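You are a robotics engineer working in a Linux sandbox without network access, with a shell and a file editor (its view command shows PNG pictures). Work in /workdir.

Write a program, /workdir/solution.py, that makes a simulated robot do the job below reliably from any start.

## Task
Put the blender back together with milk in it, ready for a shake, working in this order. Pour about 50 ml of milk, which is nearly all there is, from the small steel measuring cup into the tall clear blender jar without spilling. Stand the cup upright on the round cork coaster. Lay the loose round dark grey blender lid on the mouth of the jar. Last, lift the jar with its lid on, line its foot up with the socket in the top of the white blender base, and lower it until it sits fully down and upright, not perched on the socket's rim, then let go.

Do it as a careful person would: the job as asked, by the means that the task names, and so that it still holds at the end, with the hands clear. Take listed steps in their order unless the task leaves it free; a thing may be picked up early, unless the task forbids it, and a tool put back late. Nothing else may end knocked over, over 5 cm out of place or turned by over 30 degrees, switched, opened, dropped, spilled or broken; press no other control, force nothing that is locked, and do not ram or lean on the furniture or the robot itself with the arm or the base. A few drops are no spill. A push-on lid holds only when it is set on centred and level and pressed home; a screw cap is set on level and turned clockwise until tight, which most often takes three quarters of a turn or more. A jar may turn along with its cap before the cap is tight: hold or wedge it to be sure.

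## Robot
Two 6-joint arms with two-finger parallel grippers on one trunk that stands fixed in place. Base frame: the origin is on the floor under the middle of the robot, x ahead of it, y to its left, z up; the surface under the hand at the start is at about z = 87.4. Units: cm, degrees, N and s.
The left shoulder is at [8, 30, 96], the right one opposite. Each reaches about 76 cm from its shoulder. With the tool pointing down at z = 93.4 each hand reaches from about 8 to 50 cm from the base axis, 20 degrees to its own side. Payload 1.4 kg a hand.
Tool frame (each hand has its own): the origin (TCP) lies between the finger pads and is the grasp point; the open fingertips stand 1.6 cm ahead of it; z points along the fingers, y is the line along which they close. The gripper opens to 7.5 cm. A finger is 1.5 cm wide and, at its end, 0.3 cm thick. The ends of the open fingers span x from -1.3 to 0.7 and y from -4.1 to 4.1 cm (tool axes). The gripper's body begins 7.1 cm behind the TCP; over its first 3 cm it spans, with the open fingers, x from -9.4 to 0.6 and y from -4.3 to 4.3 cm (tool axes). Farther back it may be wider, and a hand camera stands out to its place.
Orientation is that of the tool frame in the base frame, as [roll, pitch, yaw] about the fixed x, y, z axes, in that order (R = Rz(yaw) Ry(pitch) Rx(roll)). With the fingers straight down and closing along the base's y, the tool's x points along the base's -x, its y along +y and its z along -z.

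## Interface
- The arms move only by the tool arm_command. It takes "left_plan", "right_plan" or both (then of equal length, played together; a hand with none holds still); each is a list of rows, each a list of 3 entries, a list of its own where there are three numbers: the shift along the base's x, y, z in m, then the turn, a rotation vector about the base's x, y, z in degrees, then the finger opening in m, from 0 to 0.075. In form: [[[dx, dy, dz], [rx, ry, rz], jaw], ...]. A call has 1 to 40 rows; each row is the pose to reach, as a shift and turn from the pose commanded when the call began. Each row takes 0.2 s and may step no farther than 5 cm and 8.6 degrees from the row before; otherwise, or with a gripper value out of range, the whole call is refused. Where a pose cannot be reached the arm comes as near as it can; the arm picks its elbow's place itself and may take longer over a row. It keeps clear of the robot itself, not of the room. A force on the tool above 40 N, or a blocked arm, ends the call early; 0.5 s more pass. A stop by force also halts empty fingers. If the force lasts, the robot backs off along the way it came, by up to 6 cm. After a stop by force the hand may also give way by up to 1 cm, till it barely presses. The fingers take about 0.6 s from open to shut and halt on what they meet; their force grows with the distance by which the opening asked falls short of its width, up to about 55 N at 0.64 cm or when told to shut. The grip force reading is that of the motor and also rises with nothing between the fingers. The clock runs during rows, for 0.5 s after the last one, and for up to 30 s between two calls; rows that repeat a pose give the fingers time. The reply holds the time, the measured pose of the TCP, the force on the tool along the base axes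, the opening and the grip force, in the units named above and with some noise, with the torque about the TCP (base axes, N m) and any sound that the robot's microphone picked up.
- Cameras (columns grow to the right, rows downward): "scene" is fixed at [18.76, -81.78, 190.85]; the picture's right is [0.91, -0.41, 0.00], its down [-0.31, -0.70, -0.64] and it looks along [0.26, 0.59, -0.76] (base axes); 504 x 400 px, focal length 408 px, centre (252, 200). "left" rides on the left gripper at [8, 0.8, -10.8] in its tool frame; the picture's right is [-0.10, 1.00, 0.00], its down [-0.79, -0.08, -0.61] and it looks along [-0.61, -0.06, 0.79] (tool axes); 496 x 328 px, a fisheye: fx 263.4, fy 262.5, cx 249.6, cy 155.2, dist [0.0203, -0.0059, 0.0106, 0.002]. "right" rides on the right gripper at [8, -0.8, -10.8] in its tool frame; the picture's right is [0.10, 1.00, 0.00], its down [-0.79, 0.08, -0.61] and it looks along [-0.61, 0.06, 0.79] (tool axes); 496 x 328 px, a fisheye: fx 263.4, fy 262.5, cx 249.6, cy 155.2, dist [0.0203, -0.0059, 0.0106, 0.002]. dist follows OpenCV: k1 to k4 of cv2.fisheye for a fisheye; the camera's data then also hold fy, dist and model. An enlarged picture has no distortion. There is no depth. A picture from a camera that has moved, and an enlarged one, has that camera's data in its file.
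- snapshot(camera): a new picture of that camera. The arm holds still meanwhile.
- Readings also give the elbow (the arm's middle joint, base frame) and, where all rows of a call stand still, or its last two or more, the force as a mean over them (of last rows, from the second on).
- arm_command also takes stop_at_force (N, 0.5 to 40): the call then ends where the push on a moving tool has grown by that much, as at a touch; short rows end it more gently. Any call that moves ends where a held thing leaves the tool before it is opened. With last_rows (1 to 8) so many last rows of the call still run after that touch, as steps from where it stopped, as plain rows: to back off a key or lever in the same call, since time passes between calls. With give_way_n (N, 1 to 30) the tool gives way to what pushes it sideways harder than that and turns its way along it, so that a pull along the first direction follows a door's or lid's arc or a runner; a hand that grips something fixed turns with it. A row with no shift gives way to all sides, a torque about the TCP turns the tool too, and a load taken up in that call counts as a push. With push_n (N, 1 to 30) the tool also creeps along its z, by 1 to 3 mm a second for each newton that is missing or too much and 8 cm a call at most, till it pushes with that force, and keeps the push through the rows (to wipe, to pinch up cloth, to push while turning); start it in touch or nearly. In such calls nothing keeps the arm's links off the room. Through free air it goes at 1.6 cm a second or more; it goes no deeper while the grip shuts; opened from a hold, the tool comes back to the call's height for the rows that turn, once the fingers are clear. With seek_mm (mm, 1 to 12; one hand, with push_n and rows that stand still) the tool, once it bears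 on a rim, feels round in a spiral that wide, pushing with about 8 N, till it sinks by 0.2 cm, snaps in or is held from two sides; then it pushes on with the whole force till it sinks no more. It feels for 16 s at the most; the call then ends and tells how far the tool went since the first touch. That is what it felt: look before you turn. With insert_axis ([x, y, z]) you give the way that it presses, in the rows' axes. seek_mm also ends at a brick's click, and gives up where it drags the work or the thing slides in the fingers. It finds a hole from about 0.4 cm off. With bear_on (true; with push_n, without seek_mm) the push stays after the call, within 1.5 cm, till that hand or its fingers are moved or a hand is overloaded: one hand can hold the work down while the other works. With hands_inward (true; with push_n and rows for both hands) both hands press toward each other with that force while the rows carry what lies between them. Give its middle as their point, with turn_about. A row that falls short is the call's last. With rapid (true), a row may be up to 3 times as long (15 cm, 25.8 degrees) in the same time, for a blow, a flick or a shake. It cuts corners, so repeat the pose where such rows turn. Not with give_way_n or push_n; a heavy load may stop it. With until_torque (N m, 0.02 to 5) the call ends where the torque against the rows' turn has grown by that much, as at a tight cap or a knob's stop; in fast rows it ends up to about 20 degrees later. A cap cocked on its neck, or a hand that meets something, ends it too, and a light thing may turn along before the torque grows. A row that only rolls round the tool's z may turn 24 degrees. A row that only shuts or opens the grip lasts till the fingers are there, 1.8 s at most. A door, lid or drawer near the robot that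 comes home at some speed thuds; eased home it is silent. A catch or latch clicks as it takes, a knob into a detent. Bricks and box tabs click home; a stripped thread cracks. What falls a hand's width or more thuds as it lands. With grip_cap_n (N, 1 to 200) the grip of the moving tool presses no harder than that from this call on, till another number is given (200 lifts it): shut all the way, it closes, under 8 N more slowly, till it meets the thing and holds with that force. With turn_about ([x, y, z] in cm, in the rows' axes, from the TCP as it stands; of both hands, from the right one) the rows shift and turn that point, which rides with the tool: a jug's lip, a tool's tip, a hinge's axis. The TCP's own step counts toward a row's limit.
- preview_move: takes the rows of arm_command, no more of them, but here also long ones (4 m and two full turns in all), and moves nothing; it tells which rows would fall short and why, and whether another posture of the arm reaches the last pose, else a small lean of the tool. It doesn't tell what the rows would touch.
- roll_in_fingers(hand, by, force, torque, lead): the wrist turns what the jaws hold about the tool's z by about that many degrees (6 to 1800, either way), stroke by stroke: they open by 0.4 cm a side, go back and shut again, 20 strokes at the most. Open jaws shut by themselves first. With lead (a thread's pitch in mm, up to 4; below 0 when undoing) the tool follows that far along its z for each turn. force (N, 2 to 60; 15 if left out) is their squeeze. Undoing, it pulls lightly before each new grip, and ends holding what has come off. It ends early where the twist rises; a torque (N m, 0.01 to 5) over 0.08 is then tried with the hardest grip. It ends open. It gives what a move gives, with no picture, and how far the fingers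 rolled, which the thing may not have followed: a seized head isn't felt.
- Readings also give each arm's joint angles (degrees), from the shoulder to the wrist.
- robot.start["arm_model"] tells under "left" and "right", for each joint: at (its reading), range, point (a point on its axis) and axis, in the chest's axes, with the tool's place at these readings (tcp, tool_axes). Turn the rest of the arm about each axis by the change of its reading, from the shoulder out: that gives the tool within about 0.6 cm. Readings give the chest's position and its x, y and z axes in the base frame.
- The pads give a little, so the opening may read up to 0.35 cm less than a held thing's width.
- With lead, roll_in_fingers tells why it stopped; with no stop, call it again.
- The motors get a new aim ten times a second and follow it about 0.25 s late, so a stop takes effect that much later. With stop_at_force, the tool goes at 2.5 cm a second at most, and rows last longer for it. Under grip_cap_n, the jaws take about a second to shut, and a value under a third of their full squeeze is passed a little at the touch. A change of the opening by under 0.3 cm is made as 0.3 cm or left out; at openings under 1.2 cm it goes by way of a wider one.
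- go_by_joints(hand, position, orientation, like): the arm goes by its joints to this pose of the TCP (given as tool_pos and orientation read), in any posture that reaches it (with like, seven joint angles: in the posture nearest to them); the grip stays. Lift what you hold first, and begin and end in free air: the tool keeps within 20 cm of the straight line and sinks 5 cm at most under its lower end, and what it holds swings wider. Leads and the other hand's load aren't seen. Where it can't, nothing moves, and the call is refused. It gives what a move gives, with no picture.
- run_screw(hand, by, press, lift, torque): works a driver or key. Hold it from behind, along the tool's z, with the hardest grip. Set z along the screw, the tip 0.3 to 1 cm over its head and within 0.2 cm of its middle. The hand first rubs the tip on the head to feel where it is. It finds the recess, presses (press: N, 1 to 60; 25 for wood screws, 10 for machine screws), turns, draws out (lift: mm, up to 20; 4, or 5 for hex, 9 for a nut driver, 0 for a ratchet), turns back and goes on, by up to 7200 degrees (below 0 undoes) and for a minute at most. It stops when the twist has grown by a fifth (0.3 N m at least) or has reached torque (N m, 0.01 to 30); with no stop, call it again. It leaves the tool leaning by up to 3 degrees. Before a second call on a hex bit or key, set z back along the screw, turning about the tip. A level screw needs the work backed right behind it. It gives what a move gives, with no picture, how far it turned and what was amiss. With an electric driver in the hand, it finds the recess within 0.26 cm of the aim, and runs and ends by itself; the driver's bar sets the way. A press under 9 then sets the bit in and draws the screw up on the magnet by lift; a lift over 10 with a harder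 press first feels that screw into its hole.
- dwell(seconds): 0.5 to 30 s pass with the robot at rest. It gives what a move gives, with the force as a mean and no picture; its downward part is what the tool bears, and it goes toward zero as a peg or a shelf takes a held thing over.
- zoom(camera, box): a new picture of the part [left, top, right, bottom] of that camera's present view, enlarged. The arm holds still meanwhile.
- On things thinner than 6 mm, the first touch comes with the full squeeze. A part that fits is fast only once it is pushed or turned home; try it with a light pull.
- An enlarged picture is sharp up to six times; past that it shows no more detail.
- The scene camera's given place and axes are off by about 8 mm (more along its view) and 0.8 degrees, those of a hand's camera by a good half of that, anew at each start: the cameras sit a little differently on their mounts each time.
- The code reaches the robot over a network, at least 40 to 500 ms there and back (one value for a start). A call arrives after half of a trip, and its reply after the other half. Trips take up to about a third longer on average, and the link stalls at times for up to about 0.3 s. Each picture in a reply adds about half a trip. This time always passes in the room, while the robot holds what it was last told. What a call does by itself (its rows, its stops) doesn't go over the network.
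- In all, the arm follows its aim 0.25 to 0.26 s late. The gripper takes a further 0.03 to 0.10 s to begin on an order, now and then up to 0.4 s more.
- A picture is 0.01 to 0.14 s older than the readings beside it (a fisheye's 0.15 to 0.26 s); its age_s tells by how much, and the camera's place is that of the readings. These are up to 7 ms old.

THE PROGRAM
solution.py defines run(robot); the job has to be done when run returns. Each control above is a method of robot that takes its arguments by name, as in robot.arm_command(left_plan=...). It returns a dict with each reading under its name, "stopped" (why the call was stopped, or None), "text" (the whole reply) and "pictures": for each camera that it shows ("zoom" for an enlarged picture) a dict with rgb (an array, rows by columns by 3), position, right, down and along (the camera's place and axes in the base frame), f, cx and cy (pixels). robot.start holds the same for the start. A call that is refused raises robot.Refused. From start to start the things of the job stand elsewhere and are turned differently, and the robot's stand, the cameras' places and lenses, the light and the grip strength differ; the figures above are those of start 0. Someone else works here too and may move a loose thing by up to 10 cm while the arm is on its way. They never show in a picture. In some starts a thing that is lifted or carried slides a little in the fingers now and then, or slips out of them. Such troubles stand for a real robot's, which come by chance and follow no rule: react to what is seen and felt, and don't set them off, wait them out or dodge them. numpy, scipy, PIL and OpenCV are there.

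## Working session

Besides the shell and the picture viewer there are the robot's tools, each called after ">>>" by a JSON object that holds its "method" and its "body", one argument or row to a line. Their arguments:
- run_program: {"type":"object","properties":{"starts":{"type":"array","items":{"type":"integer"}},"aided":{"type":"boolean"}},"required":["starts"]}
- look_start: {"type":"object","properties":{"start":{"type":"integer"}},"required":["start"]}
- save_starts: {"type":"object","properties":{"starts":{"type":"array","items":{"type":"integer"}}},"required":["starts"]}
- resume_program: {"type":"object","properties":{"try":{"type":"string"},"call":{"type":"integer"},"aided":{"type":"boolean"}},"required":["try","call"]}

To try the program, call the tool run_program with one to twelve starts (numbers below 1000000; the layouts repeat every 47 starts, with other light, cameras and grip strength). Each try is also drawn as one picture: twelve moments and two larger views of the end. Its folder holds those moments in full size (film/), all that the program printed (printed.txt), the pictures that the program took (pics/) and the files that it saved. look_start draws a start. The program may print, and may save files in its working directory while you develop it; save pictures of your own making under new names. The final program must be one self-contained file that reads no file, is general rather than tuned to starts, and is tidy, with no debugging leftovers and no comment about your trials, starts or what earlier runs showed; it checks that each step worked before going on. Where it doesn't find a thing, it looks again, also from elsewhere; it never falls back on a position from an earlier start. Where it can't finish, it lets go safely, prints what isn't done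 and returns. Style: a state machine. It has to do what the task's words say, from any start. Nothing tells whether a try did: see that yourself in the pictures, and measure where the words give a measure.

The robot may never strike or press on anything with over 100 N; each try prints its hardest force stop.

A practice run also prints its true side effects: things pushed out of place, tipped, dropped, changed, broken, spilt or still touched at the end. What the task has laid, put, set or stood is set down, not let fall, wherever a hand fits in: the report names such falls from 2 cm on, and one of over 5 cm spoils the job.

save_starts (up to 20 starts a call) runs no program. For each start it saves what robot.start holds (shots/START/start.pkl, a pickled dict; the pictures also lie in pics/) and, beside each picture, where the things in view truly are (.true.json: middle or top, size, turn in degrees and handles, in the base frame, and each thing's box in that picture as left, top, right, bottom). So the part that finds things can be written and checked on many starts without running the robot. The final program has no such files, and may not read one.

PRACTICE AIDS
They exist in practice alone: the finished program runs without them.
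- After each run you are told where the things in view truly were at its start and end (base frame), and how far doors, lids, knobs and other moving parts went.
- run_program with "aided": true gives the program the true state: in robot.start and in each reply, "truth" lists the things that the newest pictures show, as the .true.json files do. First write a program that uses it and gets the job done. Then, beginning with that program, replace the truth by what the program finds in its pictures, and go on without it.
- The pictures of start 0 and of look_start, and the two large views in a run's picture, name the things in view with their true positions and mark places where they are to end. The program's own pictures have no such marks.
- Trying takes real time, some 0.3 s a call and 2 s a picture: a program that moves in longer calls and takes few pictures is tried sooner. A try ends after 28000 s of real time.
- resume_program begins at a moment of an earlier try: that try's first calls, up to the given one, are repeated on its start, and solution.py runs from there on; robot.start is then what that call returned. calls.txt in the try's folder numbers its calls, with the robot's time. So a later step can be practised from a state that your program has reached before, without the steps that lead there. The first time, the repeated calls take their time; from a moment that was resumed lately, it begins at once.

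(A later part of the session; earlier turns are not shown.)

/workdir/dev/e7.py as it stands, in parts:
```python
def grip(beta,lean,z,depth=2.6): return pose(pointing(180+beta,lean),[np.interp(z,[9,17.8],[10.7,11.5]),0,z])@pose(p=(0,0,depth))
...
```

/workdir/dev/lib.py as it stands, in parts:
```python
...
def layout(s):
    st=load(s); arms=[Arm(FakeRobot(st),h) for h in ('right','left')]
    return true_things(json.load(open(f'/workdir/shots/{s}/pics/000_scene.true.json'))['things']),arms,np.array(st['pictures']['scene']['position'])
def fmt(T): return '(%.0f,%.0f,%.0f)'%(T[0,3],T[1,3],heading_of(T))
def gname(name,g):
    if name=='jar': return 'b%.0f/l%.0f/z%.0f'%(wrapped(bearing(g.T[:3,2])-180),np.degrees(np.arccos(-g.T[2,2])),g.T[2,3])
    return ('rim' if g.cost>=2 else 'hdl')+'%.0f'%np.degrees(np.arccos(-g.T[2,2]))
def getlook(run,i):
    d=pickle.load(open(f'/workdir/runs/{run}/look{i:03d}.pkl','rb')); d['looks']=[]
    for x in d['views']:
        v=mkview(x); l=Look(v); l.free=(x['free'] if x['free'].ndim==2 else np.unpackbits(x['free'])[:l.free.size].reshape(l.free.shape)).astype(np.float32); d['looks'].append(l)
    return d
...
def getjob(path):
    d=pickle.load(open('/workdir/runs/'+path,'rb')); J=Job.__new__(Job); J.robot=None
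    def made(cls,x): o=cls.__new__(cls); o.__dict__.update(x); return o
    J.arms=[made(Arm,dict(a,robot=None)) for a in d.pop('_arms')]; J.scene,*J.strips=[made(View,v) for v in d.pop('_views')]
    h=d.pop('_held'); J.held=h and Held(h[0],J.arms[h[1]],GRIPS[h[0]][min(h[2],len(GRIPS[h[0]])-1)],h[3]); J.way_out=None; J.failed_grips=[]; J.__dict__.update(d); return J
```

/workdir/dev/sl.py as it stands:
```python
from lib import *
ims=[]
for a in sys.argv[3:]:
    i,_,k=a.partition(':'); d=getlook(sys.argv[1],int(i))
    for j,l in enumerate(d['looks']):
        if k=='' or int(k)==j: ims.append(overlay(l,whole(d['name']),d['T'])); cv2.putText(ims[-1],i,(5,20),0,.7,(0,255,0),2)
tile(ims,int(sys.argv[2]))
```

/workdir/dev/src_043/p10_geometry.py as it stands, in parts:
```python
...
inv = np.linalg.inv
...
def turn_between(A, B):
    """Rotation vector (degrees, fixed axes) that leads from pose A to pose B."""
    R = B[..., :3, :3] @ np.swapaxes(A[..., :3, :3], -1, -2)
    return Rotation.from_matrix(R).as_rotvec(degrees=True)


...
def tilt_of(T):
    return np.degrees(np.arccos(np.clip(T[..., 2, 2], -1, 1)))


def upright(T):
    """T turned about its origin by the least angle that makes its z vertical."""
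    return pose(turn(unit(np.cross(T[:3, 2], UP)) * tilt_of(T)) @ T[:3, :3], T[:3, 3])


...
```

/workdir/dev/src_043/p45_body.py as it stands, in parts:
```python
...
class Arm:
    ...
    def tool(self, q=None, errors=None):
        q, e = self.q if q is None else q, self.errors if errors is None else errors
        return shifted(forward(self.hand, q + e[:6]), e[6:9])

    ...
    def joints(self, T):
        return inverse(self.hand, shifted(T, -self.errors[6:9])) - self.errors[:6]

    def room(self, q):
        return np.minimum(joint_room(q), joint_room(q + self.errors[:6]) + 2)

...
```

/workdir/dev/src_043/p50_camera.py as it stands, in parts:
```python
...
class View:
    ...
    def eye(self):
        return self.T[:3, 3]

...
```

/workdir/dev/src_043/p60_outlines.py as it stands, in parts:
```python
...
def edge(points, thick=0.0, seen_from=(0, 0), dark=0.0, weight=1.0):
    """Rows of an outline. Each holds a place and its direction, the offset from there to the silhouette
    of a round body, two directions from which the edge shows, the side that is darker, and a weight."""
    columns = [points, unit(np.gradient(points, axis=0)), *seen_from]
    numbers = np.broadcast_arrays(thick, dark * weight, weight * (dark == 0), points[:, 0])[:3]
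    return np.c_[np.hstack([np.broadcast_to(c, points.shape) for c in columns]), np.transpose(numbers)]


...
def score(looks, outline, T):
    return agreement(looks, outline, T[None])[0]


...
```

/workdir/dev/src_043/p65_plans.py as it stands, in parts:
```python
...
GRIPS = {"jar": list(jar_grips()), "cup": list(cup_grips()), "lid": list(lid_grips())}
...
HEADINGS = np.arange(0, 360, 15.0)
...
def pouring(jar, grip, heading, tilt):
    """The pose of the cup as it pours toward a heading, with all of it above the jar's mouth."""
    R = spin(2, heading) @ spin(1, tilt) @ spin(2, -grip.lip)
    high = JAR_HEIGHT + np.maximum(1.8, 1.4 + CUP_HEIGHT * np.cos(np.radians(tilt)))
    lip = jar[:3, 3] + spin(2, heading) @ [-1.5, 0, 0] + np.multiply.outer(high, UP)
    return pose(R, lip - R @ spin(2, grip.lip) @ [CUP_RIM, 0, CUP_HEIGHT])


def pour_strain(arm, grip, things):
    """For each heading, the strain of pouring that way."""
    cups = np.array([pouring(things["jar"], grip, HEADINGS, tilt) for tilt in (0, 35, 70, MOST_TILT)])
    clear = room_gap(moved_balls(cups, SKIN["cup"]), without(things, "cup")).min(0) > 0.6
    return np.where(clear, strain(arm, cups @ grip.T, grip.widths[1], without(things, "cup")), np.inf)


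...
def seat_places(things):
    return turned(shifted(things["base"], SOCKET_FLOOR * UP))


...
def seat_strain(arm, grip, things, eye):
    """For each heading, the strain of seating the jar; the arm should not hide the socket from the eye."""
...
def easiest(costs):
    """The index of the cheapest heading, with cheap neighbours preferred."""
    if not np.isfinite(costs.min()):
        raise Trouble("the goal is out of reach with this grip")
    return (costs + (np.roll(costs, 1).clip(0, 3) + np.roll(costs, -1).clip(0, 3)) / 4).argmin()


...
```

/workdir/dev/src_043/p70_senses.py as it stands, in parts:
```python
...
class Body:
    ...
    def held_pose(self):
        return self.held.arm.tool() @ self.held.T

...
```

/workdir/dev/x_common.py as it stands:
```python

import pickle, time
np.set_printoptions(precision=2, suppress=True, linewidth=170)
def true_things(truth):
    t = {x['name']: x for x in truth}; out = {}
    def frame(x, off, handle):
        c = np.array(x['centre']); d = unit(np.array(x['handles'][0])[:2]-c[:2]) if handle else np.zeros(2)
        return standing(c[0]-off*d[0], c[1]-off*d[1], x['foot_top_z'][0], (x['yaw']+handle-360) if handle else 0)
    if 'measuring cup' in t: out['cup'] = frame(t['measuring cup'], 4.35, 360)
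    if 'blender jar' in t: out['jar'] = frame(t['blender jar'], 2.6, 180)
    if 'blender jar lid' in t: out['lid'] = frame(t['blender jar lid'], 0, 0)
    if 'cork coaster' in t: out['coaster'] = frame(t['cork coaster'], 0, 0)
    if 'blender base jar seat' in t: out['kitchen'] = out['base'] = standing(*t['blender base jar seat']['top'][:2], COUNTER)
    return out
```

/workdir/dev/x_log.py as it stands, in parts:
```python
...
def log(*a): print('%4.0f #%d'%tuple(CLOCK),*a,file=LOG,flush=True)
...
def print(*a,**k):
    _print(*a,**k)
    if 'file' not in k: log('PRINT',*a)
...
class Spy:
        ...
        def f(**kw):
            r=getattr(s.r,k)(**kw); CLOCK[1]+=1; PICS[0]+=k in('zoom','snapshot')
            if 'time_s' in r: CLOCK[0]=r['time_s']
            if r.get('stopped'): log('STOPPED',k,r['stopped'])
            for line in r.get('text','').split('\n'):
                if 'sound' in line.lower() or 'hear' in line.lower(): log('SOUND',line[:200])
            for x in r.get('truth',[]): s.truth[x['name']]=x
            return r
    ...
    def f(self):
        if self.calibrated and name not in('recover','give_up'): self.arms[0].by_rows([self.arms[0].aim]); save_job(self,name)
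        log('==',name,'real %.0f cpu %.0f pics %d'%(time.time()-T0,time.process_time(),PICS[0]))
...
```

```bash
cd /workdir/dev; export OMP_NUM_THREADS=1; python - <<'E'
import glob,re,collections,numpy as np
np.set_printoptions(precision=2, suppress=True, linewidth=200)
R=collections.defaultdict(list)
for r in sorted(glob.glob('/workdir/runs/03[89]_*')+glob.glob('/workdir/runs/043_*')):
    cal=False
    for line in open(r+'/log.txt'):
        if ' cal ' in line: cal=True
        m=re.search(r'fit (closed jar|\w+) \(([-\d.]+),([-\d.]+).*sure ([-\d.]+).*TRUE \[([-\d.]+), ([-\d.]+)',line)
        if m:
            ok=np.hypot(float(m[2])-float(m[5]),float(m[3])-float(m[6]))<8
            R[(m[1],cal,ok)].append(float(m[4]))
        m=re.search(r'(refine|see_askew) (closed jar|\w+) (True|False).*\] \[([-\d. ]+)\] TRUE',line)
        if m and m[3]=='True': R[(m[2],m[1],True)].append(np.mean([float(x) for x in m[4].split()]))
for k in sorted(R,key=str):
    v=np.sort(R[k]); print(k,len(v),v[:8] if k[2] else v[::-1][:8],'med %.2f'%np.median(v))
E
python - <<'E'
from lib import *
ims=[]
for run,i in (('043_start21',49),('043_start30',53)):
    d=getlook(run,i); l=d['looks'][0]; K=d['things']['kitchen'][:3,3]; print(K,d['things']['base'][:3,3])
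    for z in (51,53,55):
      print(z,np.array([score([l],edge(K+np.c_[np.full(80,dx),np.linspace(-10,35,80),np.full(80,z)]),np.eye(4)) for dx in np.arange(-9,-5,0.1)]).argmax()*0.1-9)
E
```

```text
('base', 'refine', True) 61 [0.52 0.54 0.56 0.57 0.57 0.58 0.58 0.58] med 0.62
('base', False, np.False_) 32 [0.77 0.76 0.75 0.75 0.75 0.74 0.74 0.74] med 0.71
('base', False, np.True_) 47 [0.92 0.93 0.94 0.94 0.94 0.95 0.95 0.96] med 1.42
('closed jar', 'refine', True) 29 [0.48 0.5  0.5  0.5  0.52 0.52 0.55 0.57] med 0.64
('closed jar', 'see_askew', True) 27 [0.39 0.48 0.52 0.52 0.52 0.53 0.54 0.57] med 0.60
('closed jar', True, np.False_) 45 [0.7  0.67 0.66 0.65 0.65 0.65 0.64 0.64] med 0.54
('coaster', 'refine', True) 117 [0.47 0.58 0.61 0.61 0.63 0.64 0.7  0.73] med 0.93
('coaster', False, np.True_) 33 [1.66 1.67 1.67 1.69 1.72 1.77 1.82 1.83] med 1.88
('coaster', True, np.False_) 14 [1.93 1.92 1.57 1.52 1.35 0.95 0.91 0.84] med 0.88
('coaster', True, np.True_) 12 [0.64 0.7  0.72 0.77 1.04 1.04 1.71 1.8 ] med 1.38
('cup', 'refine', True) 238 [0.23 0.25 0.28 0.3  0.33 0.33 0.34 0.35] med 0.66
('cup', False, np.True_) 31 [1.41 1.56 1.67 1.68 1.71 1.75 1.76 1.77] med 1.86
('cup', True, np.True_) 2 [1.61 1.89] med 1.75
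('jar', 'refine', True) 314 [0.21 0.21 0.23 0.23 0.24 0.24 0.24 0.24] med 0.45
('jar', False, np.True_) 35 [1.19 1.2  1.26 1.3  1.32 1.34 1.34 1.38] med 1.53
('jar', True, np.True_) 4 [1.24 1.25 1.36 1.49] med 1.31
('lid', 'refine', True) 97 [0.26 0.33 0.34 0.35 0.45 0.46 0.47 0.47] med 0.72
('lid', 'see_askew', True) 38 [0.24 0.29 0.31 0.31 0.33 0.33 0.33 0.34] med 0.39
('lid', False, np.True_) 31 [1.21 1.24 1.36 1.42 1.44 1.48 1.5  1.54] med 1.67
('lid', True, np.True_) 2 [1.33 1.41] med 1.37
[ 76.93 -16.11  91.4 ] [ 76.59 -16.06  91.4 ]
51 -6.6
53 -7.5
55 -8.4
[ 77.74 -25.73  91.4 ] [ 77.89 -25.72  91.4 ]
51 -7.6
53 -8.2
55 -8.9
```

```bash
cd /workdir/dev; grep -h "fit coaster" ../runs/03[89]_*/log.txt ../runs/043_*/log.txt -H | awk '$2>30' | cut -c9-170 | awk '{ if ($0 ~ /sure 1/) print }' | head -20; grep -n "" ../runs/043_start27/log.txt | sed -n 22,50p | cut -c1-190
```

```text
038_start24/log.txt: 202 #146 fit coaster (60.59,6.34,91.40 h0.0 t0.0) d [-0.    0.08] sure 1.57 [0.66] TRUE [45.4, 15.2, 91.6] y-130.0 t0 z91.4 L23
038_start24/log.txt: 208 #154 fit coaster (64.09,12.89,91.40 h0.0 t0.0) d [3.5  6.55] sure 1.35 [0.57] TRUE [45.4, 15.2, 91.6] y-130.0 t0 z91.4 L29
038_start24/log.txt: 208 #155 fit coaster (64.13,12.92,91.40 h0.0 t0.0) d [0.05 0.03] sure 1.52 [0.64] TRUE [45.4, 15.2, 91.6] y-130.0 t0 z91.4 L30
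038_start38/log.txt: 327 #202 fit coaster (40.32,31.10,91.40 h0.0 t0.0) d [-4.57  2.14] sure 1.04 [0.44] TRUE [45.5, 28.7, 91.6] y6.0 t0 z91.4 L30
038_start38/log.txt: 327 #203 fit coaster (40.19,31.37,91.40 h0.0 t0.0) d [-0.13  0.27] sure 1.04 [0.44] TRUE [45.5, 28.7, 91.6] y6.0 t0 z91.4 L31
038_start38/log.txt: 334 #211 fit coaster (42.72,36.80,91.40 h0.0 t0.0) d [2.53 5.43] sure 1.93 [0.81] TRUE [45.5, 28.7, 91.6] y6.0 t0 z91.4 L37
038_start38/log.txt: 334 #212 fit coaster (42.72,36.80,91.40 h0.0 t0.0) d [0. 0.] sure 1.92 [0.81] TRUE [45.5, 28.7, 91.6] y6.0 t0 z91.4 L38
038_start38/log.txt: 344 #222 fit coaster (44.86,28.95,91.40 h0.0 t0.0) d [ 2.17 -7.88] sure 1.71 [0.72] TRUE [45.5, 28.7, 91.6] y6.0 t0 z91.4 L45
038_start38/log.txt: 344 #223 fit coaster (44.89,28.96,91.40 h0.0 t0.0) d [0.02 0.  ] sure 1.80 [0.75] TRUE [45.5, 28.7, 91.6] y6.0 t0 z91.4 L46
043_start18/log.txt:  62 #42 fit coaster (53.20,19.30,91.40 h0.0 t0.0) d [5.36 7.13] sure 1.84 [0.92] TRUE [53.9, 18.1, 91.6] y58.0 t0 z91.4 L10
043_start18/log.txt:  62 #43 fit coaster (53.23,19.34,91.40 h0.0 t0.0) d [0.03 0.04] sure 1.85 [0.93] TRUE [53.9, 18.1, 91.6] y58.0 t0 z91.4 L11
22: 204 #113 closed 0.42
23: 208 #117 held cup (48.95,-22.91,94.08 h104.0 t2.3) d [ 0.53 -0.05 -0.04] [-0.  -1.9  0.8] [0.57 0.56] w 0.42 TRUE [47.3, -19.1, 96.9] y105.0 t3 z93.9 L15
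24: 215 #123 held cup (48.55,-22.97,93.37 h135.3 t0.2) d [ 0.13  0.03 -0.07] [ 0.4 -0.3  0.1] [0.49 0.55] w 0.42 TRUE [44.9, -20.2, 96.2] y136.0 t2 z93.3 L16
25: 226 #129 lowered [ 0.02 -0.02 -0.08]
26: 231 #134 refine cup True (48.26,-23.10,91.40 h136.9 t0.0) d [-0.2  -0.03  0.  ] [0.59 0.48] TRUE [44.8, -20.4, 94.0] y135.0 t0 z91.4 L17
27: 234 #135 == take_cup real 363 cpu 58 pics 83
28: 234 #136 refine cup True (48.30,-23.07,91.40 h136.5 t0.0) d [0.04 0.03 0.  ] [0.61] TRUE [44.8, -20.4, 94.0] y135.0 t0 z91.4 L18
29: 234 #137 refine jar True (52.35,0.15,91.40 h0.5 t0.0) d [-0.   -0.02  0.  ] [0.41] TRUE [54.6, 0.0, 102.4] y180.0 t0 z91.4 L19
30: 234 #137 plan cup 0.5 left hdl58 None
31: 267 #156 closed 1.79
32: 271 #160 held cup (48.02,-23.05,93.37 h135.1 t1.4) d [ 0.23 -0.05  0.26] [-1.  -2.1 -0.2] [0.63 0.24] w 1.79 TRUE [44.7, -20.2, 95.3] y136.0 t1 z92.4 L20
33: 277 #164 == pour real 405 cpu 62 pics 93
34: 288 #173 held cup (55.33,4.47,114.33 h148.8 t1.7) d [ 0.25 -0.21 -0.41] [ 1.7 -0.3 -0.7] [0.61 0.14] w 1.79 TRUE [51.2, 6.3, 117.1] y150.0 t2 z114.2 L21
35: 294 #177 held cup (56.41,6.65,117.85 h147.3 t42.2) d [ 0.16 -0.4   0.42] [-0.  -3.5 -2.8] [0.68 0.22] w 1.79 TRUE [51.2, 7.2, 119.5] y152.0 t38 z115.0 L22
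36: 303 #180 held cup (56.37,6.87,118.82 h149.9 t66.5) d [ 0.09 -0.08  0.02] [-1.1  0.7 -0.2] [0.54 0.2 ] w 1.75 TRUE [50.8, 6.6, 119.6] y155.0 t64 z114.9 L23
37: 320 #184 == stand_cup real 532 cpu 67 pics 104
38: 320 #184 plan cup 0.2 left hdl58 None
39: 320 #185 PRINT stand_cup: a pose on the way is out of reach
40: 320 #185 == recover real 534 cpu 68 pics 105
41: 323 #187 == stand_cup real 538 cpu 68 pics 106
42: 323 #187 plan cup 0.2 left hdl58 None
43: 323 #188 PRINT stand_cup: a pose on the way is out of reach
44: 323 #188 == recover real 539 cpu 68 pics 107
45: 325 #190 == stand_cup real 542 cpu 68 pics 108
46: 325 #190 plan cup 0.2 left hdl58 None
47: 325 #191 PRINT stand_cup: a pose on the way is out of reach
48: 325 #191 == recover real 543 cpu 69 pics 109
49: 328 #193 == stand_cup real 546 cpu 69 pics 110
50: 328 #193 plan cup 0.2 left hdl58 None
```

```bash
cd /workdir/dev; export OMP_NUM_THREADS=1; python - <<'E'
from lib import *
J=getjob('043_start27/state184.pkl'); name,arm,grip,inT=J.held
print(arm.q,arm.errors,arm.room(arm.q),fmt(J.held_pose()),tilt_of(J.held_pose()))
print(arm.joints(arm.tool()), arm.joints(upright(J.held_pose())@inv(inT)))
print(inT.round(2),inv(grip.T).round(2), turn_between(inT,inv(grip.T)))
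c=pour_strain(arm,grip,J.things); print(c); h=HEADINGS[easiest(c)]
for t in (0,35,70,97): print(t,arm.joints(pouring(J.things['jar'],grip,h,t)@grip.T),arm.joints(pouring(J.things['jar'],grip,h,t)@inv(inT)))
E
sed -n 36,38p ../runs/043_start27/log.txt | cut -c1-100; grep -n "" ../runs/043_start27/calls.txt | sed -n 178,188p | cut -c1-200
```

```text
[25.12 27.81 26.77 73.5  84.39 -2.52] [ 0.02  0.01 -0.29 -0.83  1.33  2.37 -0.32 -0.06 -0.06 -0.38 -0.02 -0.37  0.07  0.2  -0.03] -7.231504258738269 (55,5,150) 0.8730125401419631
[25.12 27.81 26.77 73.5  84.39 -2.52] [25.03   nan   nan   nan 84.2  -2.43]
[[ 0.61  0.05 -0.79 -0.84]
 [ 0.02 -1.   -0.05  0.15]
 [-0.79  0.01 -0.61  9.73]
 [ 0.    0.    0.    1.  ]] [[ 0.53 -0.   -0.85  0.02]
 [-0.   -1.    0.    0.  ]
 [-0.85  0.   -0.53  9.21]
 [ 0.    0.    0.    1.  ]] [ 0.42  5.7  -2.98]
[ inf  inf  inf  inf  inf  inf  inf  inf  inf  inf  inf  inf  inf  inf  inf  inf 0.   0.44  inf  inf  inf  inf  inf  inf]
0 [25.29 15.83 52.15 55.21 84.69 -4.86] [24.94 27.92 27.19 73.82 84.11 -2.5 ]
35 [ 37.62  13.33  59.06  47.19 113.13 -29.26] [ 38.37  21.97  41.17  62.61 115.69 -23.24]
70 [ 47.29   7.49  86.79  12.14 135.36 -63.94] [ 48.73  11.59  78.47  22.15 141.33 -56.24]
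97 [  50.8     9.16  106.81  -30.95  141.14 -103.15] [  52.39   12.17  103.31  -31.74  148.41 -101.33]
 303 #180 held cup (56.37,6.87,118.82 h149.9 t66.5) d [ 0.09 -0.08  0.02] [-1.1  0.7 -0.2] [0.54 0.2
 320 #184 == stand_cup real 532 cpu 67 pics 104
 320 #184 plan cup 0.2 left hdl58 None
178:178 302.9 s arm_command
179:179 303.2 s zoom
180:180 303.7 s snapshot
181:181 307.0 s arm_command
182:182 313.9 s dwell
183:183 319.3 s arm_command
184:184 320.3 s arm_command
185:185 320.9 s zoom
186:186 321.4 s zoom
187:187 322.7 s arm_command
188:188 323.3 s zoom
```

```bash
cd /workdir/dev; grep -n "== take_jar" ../runs/043_start31/log.txt | head -1; awk '/== take_jar/{f=1} f' ../runs/043_start31/log.txt | cut -c1-175 | head -48; grep -h "plan closed jar\|plan jar" ../runs/039_*/log.txt ../runs/043_*/log.txt | sed 's/closed jar/cj/' | awk '{print $4,$7}' | sed 's/\/z.*//; s/b-/b/' | sort | uniq -c
```

```text
65: 376 #271 == take_jar real 648 cpu 85 pics 146
 376 #271 == take_jar real 648 cpu 85 pics 146
 376 #272 refine closed jar True (44.73,-8.63,91.40 h-90.9 t0.0) d [-0.03 -0.01  0.  ] [0.55] TRUE [43.9, -11.5, 102.4] y89.0 t0 z91.4 L40
 376 #273 refine base True (77.42,-25.97,91.40 h0.0 t0.0) d [ 0. -0.  0.] [0.65] TRUE [76.5, -26.5, 104.9] y-80.0 tNone z0 L41
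 376 #273 plan closed jar 1.7 right b-59/l100/z14 None
 392 #284 closed 1.57
 395 #289 held closed jar (41.84,-11.05,93.56 h-89.0 t12.5) d [-3.78 -2.82 -2.46] [-9.1 12.9  1.4] [0.66 0.08] w 2.43 TRUE [41.8, -12.8, 104.0] y94.0 t22 z89.4 L42
 406 #295 == seat_jar real 698 cpu 91 pics 154
 424 #312 helper True [ 0.15 -0.44 -0.37] eye [ 43.  13. 115.] base (77.42,-25.97,91.40 h0.0 t0.0) [0.49 0.15] L43
 424 #315 held closed jar (69.55,-22.21,109.74 h-146.8 t27.6) d [-7.7   3.31 -1.4 ] [10.8 26.1 -0.5] [0.52 0.38] w 1.62 TRUE [71.2, -26.1, 120.4] y33.0 t27 z105.3 L44
 435 #324 held closed jar (78.26,-25.73,107.75 h-147.6 t3.4) d [-0.19  0.18 -0.13] [-0.8 -0.6  2.3] [0.63 0.5 ] w 1.62 TRUE [74.4, -27.4, 118.8] y32.0 t3 z107.2 L45
 444 #332 held closed jar (78.56,-25.78,107.64 h-150.2 t2.4) d [ 0.08  0.29 -0.16] [ 0.1  0.1 -0.1] [0.62 0.49] w 1.62 TRUE [74.7, -27.5, 118.8] y30.0 t2 z107.4 L46
 462 #347 held closed jar (78.26,-25.25,107.41 h-149.2 t3.5) d [1.19 0.34 1.09] [ 2.1 -4.  -0.8] [0.64 0.44] w 1.59 TRUE [74.5, -27.8, 118.6] y31.0 t3 z107.0 L47
 470 #351 held closed jar (77.19,-25.95,107.20 h-148.0 t9.4) d [ 0.49 -0.37 -0.24] [-2.  -0.8  0.6] [0.6  0.38] w 1.59 TRUE [75.6, -27.5, 118.8] y32.0 t10 z106.1 L48
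 480 #360 held closed jar (77.07,-25.30,107.48 h-149.5 t2.2) d [-1.68  0.4  -1.05] [1.5 5.8 0.4] [0.61 0.52] w 1.62 TRUE [73.8, -27.8, 119.0] y30.0 t2 z107.7 L49
 489 #368 held closed jar (79.00,-25.69,107.56 h-149.8 t2.5) d [0.06 0.29 0.19] [ 0.1 -1.   0.3] [0.66 0.47] w 1.62 TRUE [75.0, -27.7, 118.8] y30.0 t2 z107.3 L50
 507 #383 held closed jar (78.86,-25.84,107.44 h-148.1 t4.0) d [ 1.65 -0.43  1.12] [-0.7 -5.6 -0.3] [0.63 0.44] w 1.59 TRUE [74.7, -27.9, 118.7] y32.0 t4 z106.9 L51
 516 #387 held closed jar (77.03,-25.78,107.23 h-148.3 t9.6) d [ 0.27 -0.37 -0.18] [-1.   0.3 -0.3] [0.62 0.37] w 1.59 TRUE [75.5, -27.7, 118.9] y31.0 t9 z106.2 L52
 525 #396 held closed jar (76.64,-24.70,107.59 h-149.6 t2.4) d [-1.87  0.58 -0.87] [1.9 5.6 0.5] [0.59 0.5 ] w 1.59 TRUE [73.4, -27.2, 118.9] y30.0 t2 z107.6 L53
 534 #404 held closed jar (78.64,-24.99,107.77 h-149.7 t2.8) d [-0.04  0.38  0.02] [ 0.2 -0.5  0.5] [0.65 0.4 ] w 1.59 TRUE [74.7, -27.1, 118.9] y30.0 t3 z107.4 L54
 552 #419 held closed jar (78.40,-25.42,107.54 h-148.4 t3.9) d [ 1.29 -0.1   1.16] [ 0.9 -4.8 -0.7] [0.64 0.32] w 1.59 TRUE [74.5, -27.9, 118.6] y32.0 t3 z107.0 L55
 560 #423 held closed jar (76.74,-25.90,107.43 h-147.5 t10.0) d [-0.05 -0.69 -0.13] [-2.   0.4  0.3] [0.61 0.25] w 1.59 TRUE [75.6, -27.4, 118.9] y32.0 t10 z106.1 L56
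 570 #432 held closed jar (77.42,-25.80,107.80 h-149.5 t2.0) d [-1.24  0.66 -0.8 ] [1.5 4.2 0.6] [0.64 0.39] w 1.59 TRUE [74.0, -28.2, 119.0] y30.0 t2 z107.6 L57
 578 #440 held closed jar (78.57,-26.50,107.77 h-149.8 t2.3) d [-0.16  0.08 -0.1 ] [-0.2  0.5  0.2] [0.66 0.37] w 1.59 TRUE [74.9, -28.4, 118.9] y30.0 t3 z107.3 L58
 599 #456 held closed jar (79.33,-26.28,107.21 h-148.9 t4.2) d [ 1.97 -0.81  0.61] [-2.1 -5.5 -0.5] [0.62 0.28] w 1.59 TRUE [74.8, -27.9, 118.7] y31.0 t3 z107.0 L59
 607 #457 PRINT seat_jar: the jar's foot does not enter the socket
 607 #457 == recover real 1046 cpu 148 pics 210
 610 #461 == take_jar real 1050 cpu 148 pics 211
 610 #462 refine base False (77.42,-25.97,91.40 h0.0 t0.0) d [0. 0. 0.] [0.15] TRUE [76.7, -26.4, 104.9] y-80.0 tNone z0 L60
 610 #462 plan closed jar 0.7 right b-59/l100/z14 None
 612 #463 == seat_jar real 1051 cpu 148 pics 212
 626 #474 helper True [ 0.15 -0.18  0.05] eye [ 39.   9. 114.] base (77.42,-25.97,91.40 h0.0 t0.0) [0.12 0.29] L61
 626 #477 held closed jar (75.51,-25.82,107.70 h-150.5 t9.3) d [-1.83  0.69 -0.37] [2.  5.4 0. ] [0.6 0.4] w 1.59 TRUE [74.0, -27.9, 119.3] y29.0 t9 z106.5 L62
 636 #485 held closed jar (77.83,-25.89,106.71 h-148.9 t1.5) d [-0.66  0.11 -0.42] [-0.2  2.1  1.2] [0.63 0.37] w 1.62 TRUE [74.8, -27.8, 118.1] y31.0 t1 z106.8 L63
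 644 #493 held closed jar (78.41,-25.96,106.69 h-148.7 t0.6) d [-0.14 -0.07 -0.18] [-0.3  0.2  1.3] [0.65 0.35] w 1.62 TRUE [75.1, -27.8, 118.1] y31.0 t1 z107.0 L64
 655 #503 held closed jar (78.46,-25.76,104.58 h-149.1 t1.5) d [ 0.41 -0.01  0.48] [-0.  -1.4 -0.2] [0.61 0.43] w 1.62 TRUE [74.8, -27.8, 116.0] y31.0 t2 z104.6 L65
 667 #511 == inspect real 1141 cpu 163 pics 231
 683 #517 refine cup True (54.30,13.82,91.90 h-161.3 t0.0) d [-0.01 -0.1   0.  ] [0.72] TRUE [49.7, 12.2, 94.5] y-161.0 t0 z91.9 L66
 683 #518 refine coaster True (53.76,13.01,91.40 h0.0 t0.0) d [-0.01  0.04  0.  ] [0.83] TRUE [53.4, 13.0, 91.6] y89.0 t0 z91.4 L67
 683 #519 see_askew closed jar True (78.27,-25.92,104.80 h-148.4 t0.6) d [-0.2   0.16 -0.1 ] [0.62] TRUE [75.0, -27.9, 115.9] y32.0 t0 z104.9 L68
 683 #519 PRINT The blender is ready.
      7 cj b58/l93
      7 cj b59/l100
      4 cj b72/l92
      2 cj b73/l99
      1 cj b86/l90
      1 cj b87/l97
      1 jar b105/l82
      7 jar b58/l93
      7 jar b59/l100
      6 jar b72/l92
      2 jar b73/l99
     17 jar b86/l90
      2 jar b87/l97
      5 jar b99/l89
```

```bash
cd /workdir/dev; export OMP_NUM_THREADS=1; cat p2.py; python - <<'E'
from lib import *
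import collections
seen=collections.defaultdict(list)
for s in range(47):
    th,arms,eye=layout(s); k=tuple(th['base'][:2,3].round(1)); seen[k].append(s)
    if len(seen[k])>1: continue
    th={n:th[n] for n in ('base','kitchen')}
    print(k)
    for arm in arms:
        out=[]
        for g in GRIPS['jar']:
            c=seat_strain(arm,g,th,eye)
            if np.isfinite(c.min()):
                T=seat_places(th)[c.argmin()]; q=arm.joints(T@g.T)
                out.append('%s %.1f(el%.0f w%.0f)'%(gname('jar',g),c.min(),q[2],q[3]))
        print(' ',arm.hand,'; '.join(out))
print({k:len(v) for k,v in seen.items()})
E
```

```text
from lib import *
import warnings; warnings.simplefilter('ignore')
def sim(s):
    th,arms,eye=layout(s); J=Job(FakeRobot(load(s))); J.things=th; out='%d cup%s'%(s,fmt(th['cup']))
    for a in J.arms: a.q=PARKED
    def fin(arm,g): return pour_strain(arm,g,J.things).min()+min(coaster_strain(arm,g,J.things).min(),MOVE_COST+1)
    def chain(n,*f):
        nonlocal out
        for k in range(5):
            m=J.plan(n,*f); out+=' [%.1f %s %s]'%(m.cost,m.arm.hand[0],gname(n,m.grip))
            if m.place is None: return m
            th[n]=m.place; out+=fmt(m.place)
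        raise Trouble('LOOP')
    try:
        m=chain('cup',fin); c=coaster_strain(m.arm,m.grip,th); out+=' co%.1f'%c.min()
        th['cup']=coaster_places(th)[c.argmin() if np.isfinite(c.min()) else 10]; out+=' |jar'+fmt(th['jar'])
        chain('jar',J.seating_cost,lambda jars: lid_strain_at(J.arms,th,jars)); out+=' |lid'
        chain('lid',lambda arm,g: lid_strain(arm,g,th,th['jar']).min())
    except Trouble as e: out+=' !!'+str(e)
    return out
for s in eval(sys.argv[1]): t=time.time(); print(sim(s),'%.0fs'%(time.time()-t),flush=True)
(np.float64(76.5), np.float64(-26.5))
  right b58/l86/z11 0.5(el64 w-1); b58/l93/z11 0.0(el67 w-13); b58/l93/z13 0.0(el69 w-12); b59/l100/z14 0.0(el69 w-21); b59/l107/z15 0.0(el73 w-32); b-58/l86/z11 1.2(el63 w-1); b-58/l93/z11 0.5(el71 w-15); b-58/l93/z13 0.5(el68 w-12); b-59/l100/z14 0.0(el65 w-29); b-59/l107/z15 0.0(el68 w-44); b72/l92/z11 0.4(el63 w-10); b73/l99/z14 0.0(el65 w-19); b73/l106/z15 0.0(el69 w-30); b-72/l92/z11 1.0(el64 w-11); b-72/l92/z13 2.5(el60 w-7); b-73/l99/z14 0.7(el66 w-20); b-73/l106/z15 0.3(el66 w-38); b87/l104/z15 0.9(el60 w-28); b-87/l104/z15 1.8(el59 w-31)
  left 
(np.float64(76.5), np.float64(-31.5))
  right b58/l86/z11 0.5(el64 w-1); b58/l93/z11 0.0(el70 w-14); b58/l93/z13 0.0(el69 w-12); b59/l100/z14 0.0(el72 w-22); b59/l107/z15 0.0(el75 w-33); b-58/l86/z11 0.9(el64 w-1); b-58/l93/z11 0.0(el67 w-15); b-58/l93/z13 0.3(el69 w-12); b-59/l100/z14 0.0(el69 w-27); b-59/l107/z15 0.0(el72 w-42); b72/l92/z11 0.2(el64 w-11); b72/l92/z13 1.6(el61 w-7); b73/l99/z14 0.0(el66 w-20); b73/l106/z15 0.0(el70 w-32); b-72/l92/z11 0.7(el64 w-10); b-72/l92/z13 2.1(el60 w-7); b-73/l99/z14 0.2(el65 w-22); b-73/l106/z15 0.0(el68 w-36); b87/l104/z15 0.9(el60 w-30); b-87/l104/z15 1.4(el60 w-29)
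  left 
(np.float64(76.5), np.float64(-16.5))
  right b58/l93/z11 0.1(el66 w-14); b58/l93/z13 0.5(el63 w-10); b59/l100/z14 0.0(el68 w-23); b59/l107/z15 0.0(el71 w-32); b-58/l93/z11 0.0(el67 w-14); b-58/l93/z13 0.3(el64 w-10); b-59/l100/z14 0.0(el69 w-22); b-59/l107/z15 0.0(el68 w-39); b73/l99/z14 1.3(el61 w-18); b73/l106/z15 0.1(el65 w-30); b-73/l99/z14 1.4(el60 w-19); b-73/l106/z15 0.1(el64 w-33)
  left 
(np.float64(71.5), np.float64(-21.5))
  right b58/l86/z11 0.0(el74 w-5); b58/l93/z11 0.0(el67 w-14); b58/l93/z13 0.0(el78 w-15); b59/l100/z14 0.0(el69 w-22); b59/l107/z15 0.0(el73 w-34); b-58/l86/z11 0.6(el69 w2); b-58/l93/z11 0.6(el78 w-21); b-58/l93/z13 0.5(el75 w-18); b-59/l100/z14 0.5(el79 w-38); b-59/l107/z15 0.8(el90 w-44); b71/l85/z11 0.0(el72 w-3); b72/l92/z11 0.0(el70 w-13); b72/l92/z13 0.0(el76 w-13); b73/l99/z14 0.0(el72 w-20); b73/l106/z15 0.0(el76 w-31); b-71/l85/z11 0.9(el67 w4); b-72/l92/z11 0.9(el76 w-16); b-72/l92/z13 0.8(el73 w-13); b-73/l99/z14 0.8(el78 w-32); b-73/l106/z15 0.8(el81 w-49); b85/l83/z11 0.5(el65 w3); b86/l90/z11 0.0(el68 w-10); b86/l90/z13 0.2(el70 w-9); b87/l97/z14 0.0(el70 w-18); b87/l104/z15 0.0(el74 w-29); b-85/l83/z11 2.4(el62 w7); b-86/l90/z11 1.0(el71 w-11); b-86/l90/z13 0.7(el68 w-8); b-87/l97/z14 0.7(el73 w-25); b-87/l104/z15 0.7(el77 w-41); b99/l89/z11 0.4(el63 w-6); b100/l96/z14 0.0(el66 w-15); b100/l103/z15 0.0(el70 w-28); b-100/l96/z14 1.1(el67 w-19); b-100/l103/z15 0.7(el64 w-48); b106/l89/z11 1.0(el63 w-5); b107/l96/z14 0.4(el66 w-15); b107/l103/z15 0.0(el67 w-25); b-107/l96/z14 1.2(el63 w-19); b-107/l103/z15 0.9(el68 w-37)
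  left 
(np.float64(76.5), np.float64(-21.5))
  right b58/l86/z11 1.3(el61 w-1); b58/l93/z11 0.0(el70 w-15); b58/l93/z13 0.0(el67 w-11); b59/l100/z14 0.0(el72 w-23); b59/l107/z15 0.0(el69 w-30); b-58/l86/z11 1.4(el61 w-1); b-58/l93/z11 0.0(el68 w-15); b-58/l93/z13 0.0(el66 w-11); b-59/l100/z14 0.0(el70 w-25); b-59/l107/z15 0.0(el74 w-38); b72/l92/z11 0.7(el62 w-10); b73/l99/z14 0.2(el64 w-20); b73/l106/z15 0.0(el66 w-28); b-72/l92/z11 0.7(el62 w-10); b-73/l99/z14 0.1(el64 w-20); b-73/l106/z15 0.0(el68 w-33); b87/l104/z15 2.0(el58 w-26)
  left 
(np.float64(71.5), np.float64(-26.5))
  right b58/l86/z11 0.0(el78 w-7); b58/l93/z11 0.0(el74 w-16); b58/l93/z13 0.0(el71 w-13); b59/l100/z14 0.0(el76 w-24); b59/l107/z15 0.0(el79 w-35); b-58/l86/z11 0.4(el74 w-2); b-58/l93/z11 0.4(el82 w-21); b-58/l93/z13 0.5(el80 w-18); b-59/l100/z14 0.6(el84 w-36); b-59/l107/z15 0.5(el86 w-52); b71/l85/z11 0.0(el75 w-3); b72/l92/z11 0.0(el75 w-14); b72/l92/z13 0.0(el72 w-11); b73/l99/z14 0.0(el77 w-22); b73/l106/z15 0.0(el67 w-29); b-71/l85/z11 0.7(el72 w1); b-72/l92/z11 0.7(el80 w-17); b-72/l92/z13 0.8(el77 w-14); b-73/l99/z14 0.8(el82 w-30); b-73/l106/z15 0.8(el85 w-45); b85/l83/z11 0.1(el67 w3); b86/l90/z11 0.0(el72 w-11); b86/l90/z13 0.0(el69 w-8); b87/l97/z14 0.0(el74 w-20); b87/l104/z15 0.0(el69 w-27); b-85/l83/z11 1.4(el65 w5); b-86/l90/z11 1.1(el67 w-10); b-86/l90/z13 1.0(el71 w-9); b-87/l97/z14 0.9(el76 w-24); b-87/l104/z15 0.8(el80 w-39); b99/l89/z11 0.0(el66 w-7); b99/l89/z13 0.9(el63 w-4); b100/l96/z14 0.0(el68 w-17); b100/l103/z15 0.0(el68 w-25); b-99/l89/z11 1.8(el62 w-5); b-100/l96/z14 1.0(el66 w-23); b-100/l103/z15 0.8(el69 w-43); b106/l89/z11 0.6(el65 w-5); b106/l89/z13 2.2(el61 w-2); b107/l96/z14 0.1(el65 w-14); b107/l103/z15 0.0(el70 w-27); b-106/l89/z11 1.9(el63 w-4); b-107/l96/z14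 0.8(el67 w-18); b-107/l103/z15 0.9(el71 w-35)
  left 
{(np.float64(76.5), np.float64(-26.5)): 16, (np.float64(76.5), np.float64(-31.5)): 2, (np.float64(76.5), np.float64(-16.5)): 23, (np.float64(71.5), np.float64(-21.5)): 3, (np.float64(76.5), np.float64(-21.5)): 2, (np.float64(71.5), np.float64(-26.5)): 1}
```

```bash
cd /workdir/runs; ls 043_start31 | grep -v "^look\|^state"; ls 043_start31/pics | head -5; cat 043_start31/pics/$(ls 043_start31/pics | grep json | sed -n 5p) | head -c 600; echo; for r in 038_* 039_* 043_*; do awk -v r=$r '/plan (closed )?jar/{g=($4=="closed")?$8:$7} /closed [0-9]/{c=1} /held (closed )?jar/&&c{c=0; match($0,/d \[[^]]*\] \[[^]]*\]/); d=substr($0,RSTART,RLENGTH); sub(/d \[[^]]*\] /,"",d); match($0,/ w [0-9.]+/); w=substr($0,RSTART,RLENGTH); match($0,/ t[0-9]+ z/); print r,g,($4=="closed")?"C":"o",d,w,substr($0,RSTART,RLENGTH-2)} /held (cup|lid)/{c=0}' $r/log.txt; done | grep -v "b-\?8[67]" | column -t | cut -c1-100
```

```text
calls.txt
film
film.png
log.txt
pics
printed.txt
solution.py
000_left.json
000_left.png
000_right.json
000_right.png
000_scene.json
{"position": [-20.18, -79.71, 220.07], "right": [0.7104, -0.7038, 0.0], "down": [-0.571, -0.5764, -0.5846], "along": [0.4115, 0.4154, -0.8113], "f": 1452.0, "cx": 229.8, "cy": 247.2, "age_s": 0.113}bash: column: command not found
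```

```bash
cd /workdir/runs; python - <<'E'
import glob,re,numpy as np,collections
R=collections.defaultdict(list)
for r in sorted(glob.glob('03[89]_*')+glob.glob('043_*')):
    c=0;seq=None
    for l in open(r+'/log.txt'):
        m=re.search(r'plan (closed jar|jar) \S+ \w+ b-?(\d+)/l(\d+)',l)
        if m: g=(m[1][0],int(m[2]),int(m[3]))
        if re.search(r'closed \d',l): c=1; seq=None
        m=re.search(r'held (closed jar|jar) .* d \[.*?\] \[(.*?)\].* w ([\d.]+) TRUE .* t(\d+) z',l)
        if m and c:
            v=np.array(m[2].split(),float); R[g[:2]].append('%s:l%d %.0f/t%s'%(r[9:],g[2],np.linalg.norm(v[:2]),m[4])); c=0
        elif 'held' in l: c=0
for k in sorted(R): print(k,' | '.join(R[k]))
E
```

```text
('c', 58) 12:l93 1/t1 | 17:l93 1/t2 | 10:l93 1/t1 | 2:l93 1/t3 | 3:l93 1/t1 | 4:l93 1/t1 | 20:l93 1/t2 | 25:l93 1/t1 | 30:l93 1/t2
('c', 59) 1:l100 0/t1 | 23:l100 2/t3 | 5:l100 1/t1 | 15:l100 1/t1 | 16:l100 2/t1 | 6:l100 1/t1 | 19:l100 2/t2 | 29:l100 0/t2 | 31:l100 16/t22
('c', 72) 0:l92 1/t1 | 24:l92 1/t1 | 13:l92 1/t2 | 14:l92 1/t2 | 18:l92 1/t2 | 22:l92 1/t2
('c', 73) 38:l106 1/t3 | 11:l99 1/t1 | 21:l99 1/t2
('c', 86) 9:l90 1/t2
('c', 87) 7:l97 1/t2
('j', 72) 12:l92 2/t3 | 38:l92 0/t1 | 14:l92 2/t3 | 20:l92 3/t3
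('j', 86) 17:l90 1/t2 | 10:l90 1/t2 | 11:l90 2/t3 | 13:l90 0/t3 | 16:l90 1/t2 | 2:l90 0/t2 | 3:l90 1/t2 | 4:l90 1/t2 | 6:l90 3/t3 | 7:l90 0/t2 | 21:l90 1/t2 | 25:l90 1/t1 | 28:l90 1/t1 | 30:l90 0/t1
('j', 99) 0:l89 2/t2 | 23:l89 2/t1 | 5:l89 2/t1 | 15:l89 1/t0 | 18:l89 2/t1 | 19:l89 2/t0 | 22:l89 2/t1 | 31:l89 1/t1
('j', 105) 1:l82 4/t1 | 24:l82 1/t1 | 29:l82 0/t1
```

```bash
cd /workdir/dev; export OMP_NUM_THREADS=1; python sl.py 043_start31 2 42 44; sed -n 278,296p ../runs/043_start31/calls.txt | tr '\n' ';'
```

```text
278 385.2 s arm_command;279 385.3 s zoom;280 385.6 s snapshot;281 387.4 s arm_command;282 389.0 s arm_command;283 390.5 s arm_command;284 392.0 s arm_command;285 392.8 s go_by_joints;286 393.7 s go_by_joints;287 394.6 s go_by_joints;288 394.8 s zoom;289 395.1 s snapshot;290 401.0 s arm_command;291 402.1 s arm_command;292 403.1 s arm_command;293 404.0 s arm_command;294 404.9 s arm_command;295 405.8 s arm_command;296 407.1 s zoom;
```

View /workdir/dev/a.png

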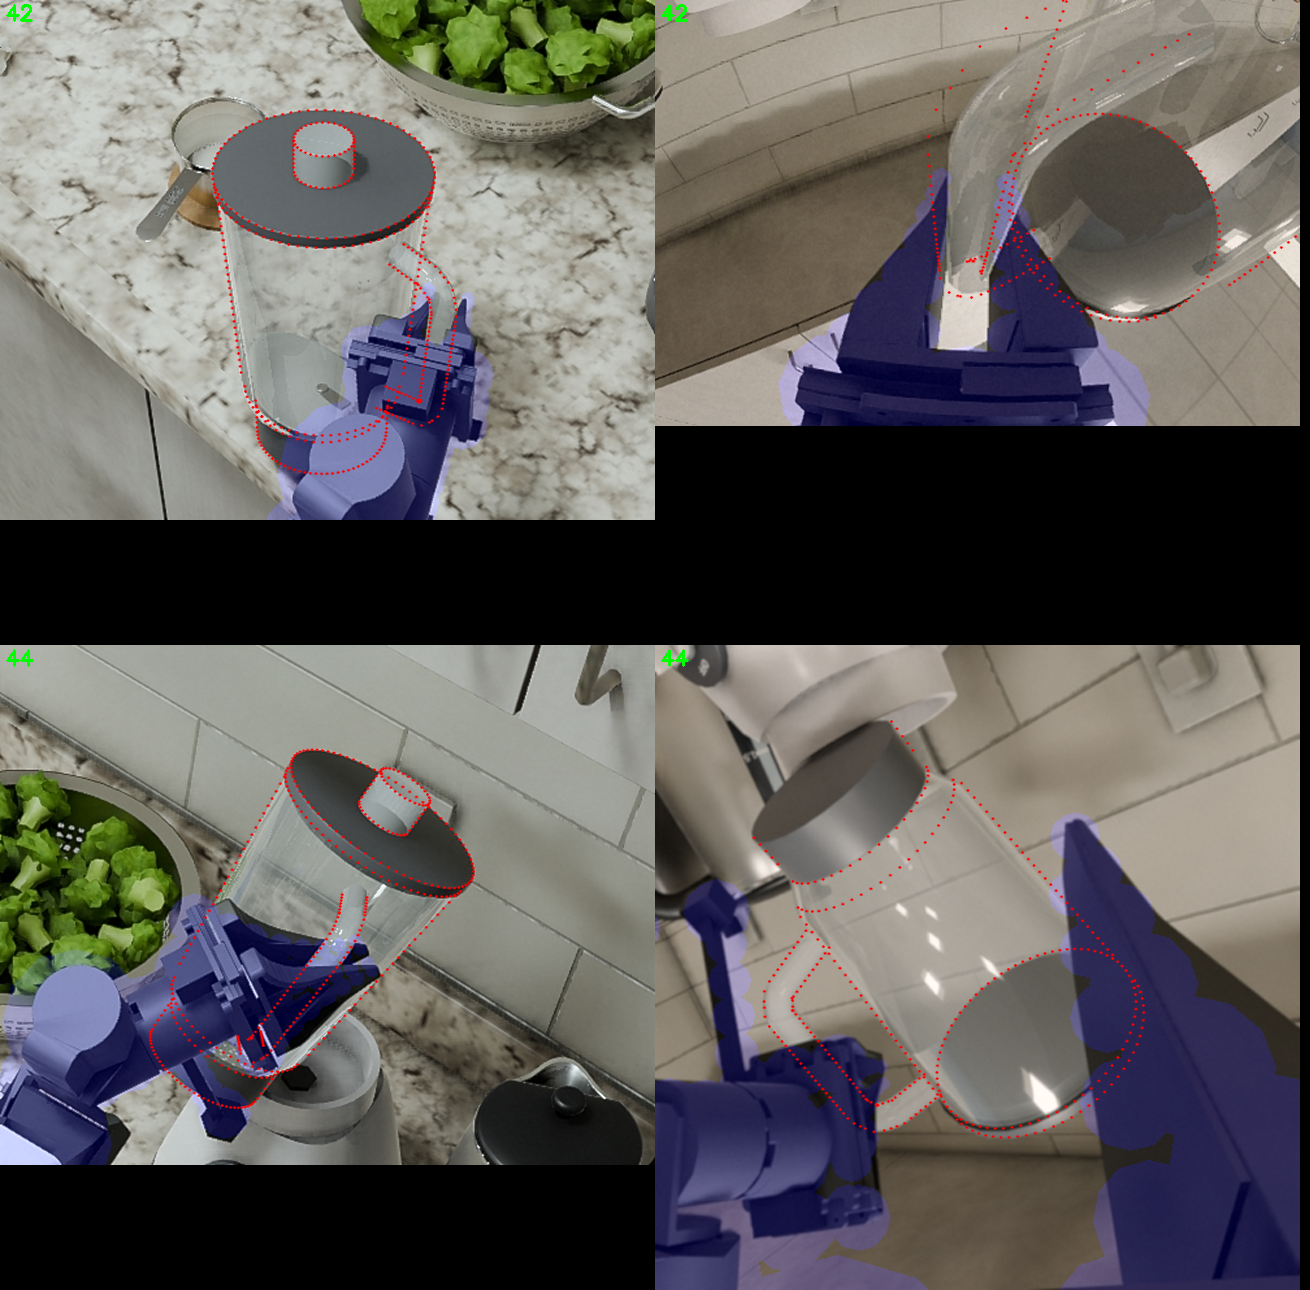

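```bash
cd /workdir/dev; cat x_e2.py | head -40; ls x_*.py
```

```text
def lay_lid(self):
    _, arm, grip, _ = self.held
    best = easiest(lid_strain(arm, grip, self.things, self.things["jar"]))
    self.carry(shifted(lid_places(self.things["jar"])[best], LIFT * UP))
    self.refine("jar")
    place = lid_places(self.things["jar"])[best]
    away=spin(2, bearing(place[:3, 3] - arm_root(arm.hand)))
    def at(): T=self.held_pose(); return '%.1f,%.1f,%.1f/%.0f'%(*((T-place)[:3,3]@away),tilt_of(T))
    def true():
        self.looks('lid',place); return tru('lid')[5:]
    for h,g,ex,ey in ((0.3,-0.8,0,0.4),(0.3,-0.8,0.3,0.4),(0.3,-0.8,0,0.7),(0.3,-0.8,-0.3,-0.7),(0.3,-0.8,0,0),(-0.3,-0.6,0,0.4),(-0.3,-0.6,0.3,0.4),(-0.3,-0.6,0,0.7),(-0.3,-0.6,-0.3,-0.7),(-0.3,-0.6,0,0)):
        s=shifted(place,away@[ex,ey,0]); out=[h]
        self.hover(dipping(arm, s, 0.6, 0, 2.5))
        self.bring(dipping(arm, s, 0.6, 0, 0.8), dipping(arm, s, -0.6, 0, h), step=0.3); out.append(at())
        self.bring(dipping(arm, s, -0.5, 0, g, 0), step=0.3, angle=1.0, touching=True); out.append(at())
        for a,b in ((-0.3,0.6),(-0.3,-0.6),(0.3,-0.6),(0.3,0.6)):
            if self.held_pose()[2,3]>place[2,3]+0.2: self.bring(dipping(arm, s, a, b, g, 0), step=0.4, angle=1.0, touching=True); out.append(at())
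        out.append('|');self.bring(shifted(s, -0.2 * UP), step=0.3); self.held.arm.bear(0); out.append(at())
        log('RESULT',ex,ey,*out,true(),tru('jar')[5:])
        self.lift(shifted(place,3.5*UP)); self.refine('jar'); place = lid_places(self.things["jar"])[best]
Job.lay_lid=lay_lid
x_aid.py
x_common.py
x_e1.py
x_e2.py
x_log.py
```

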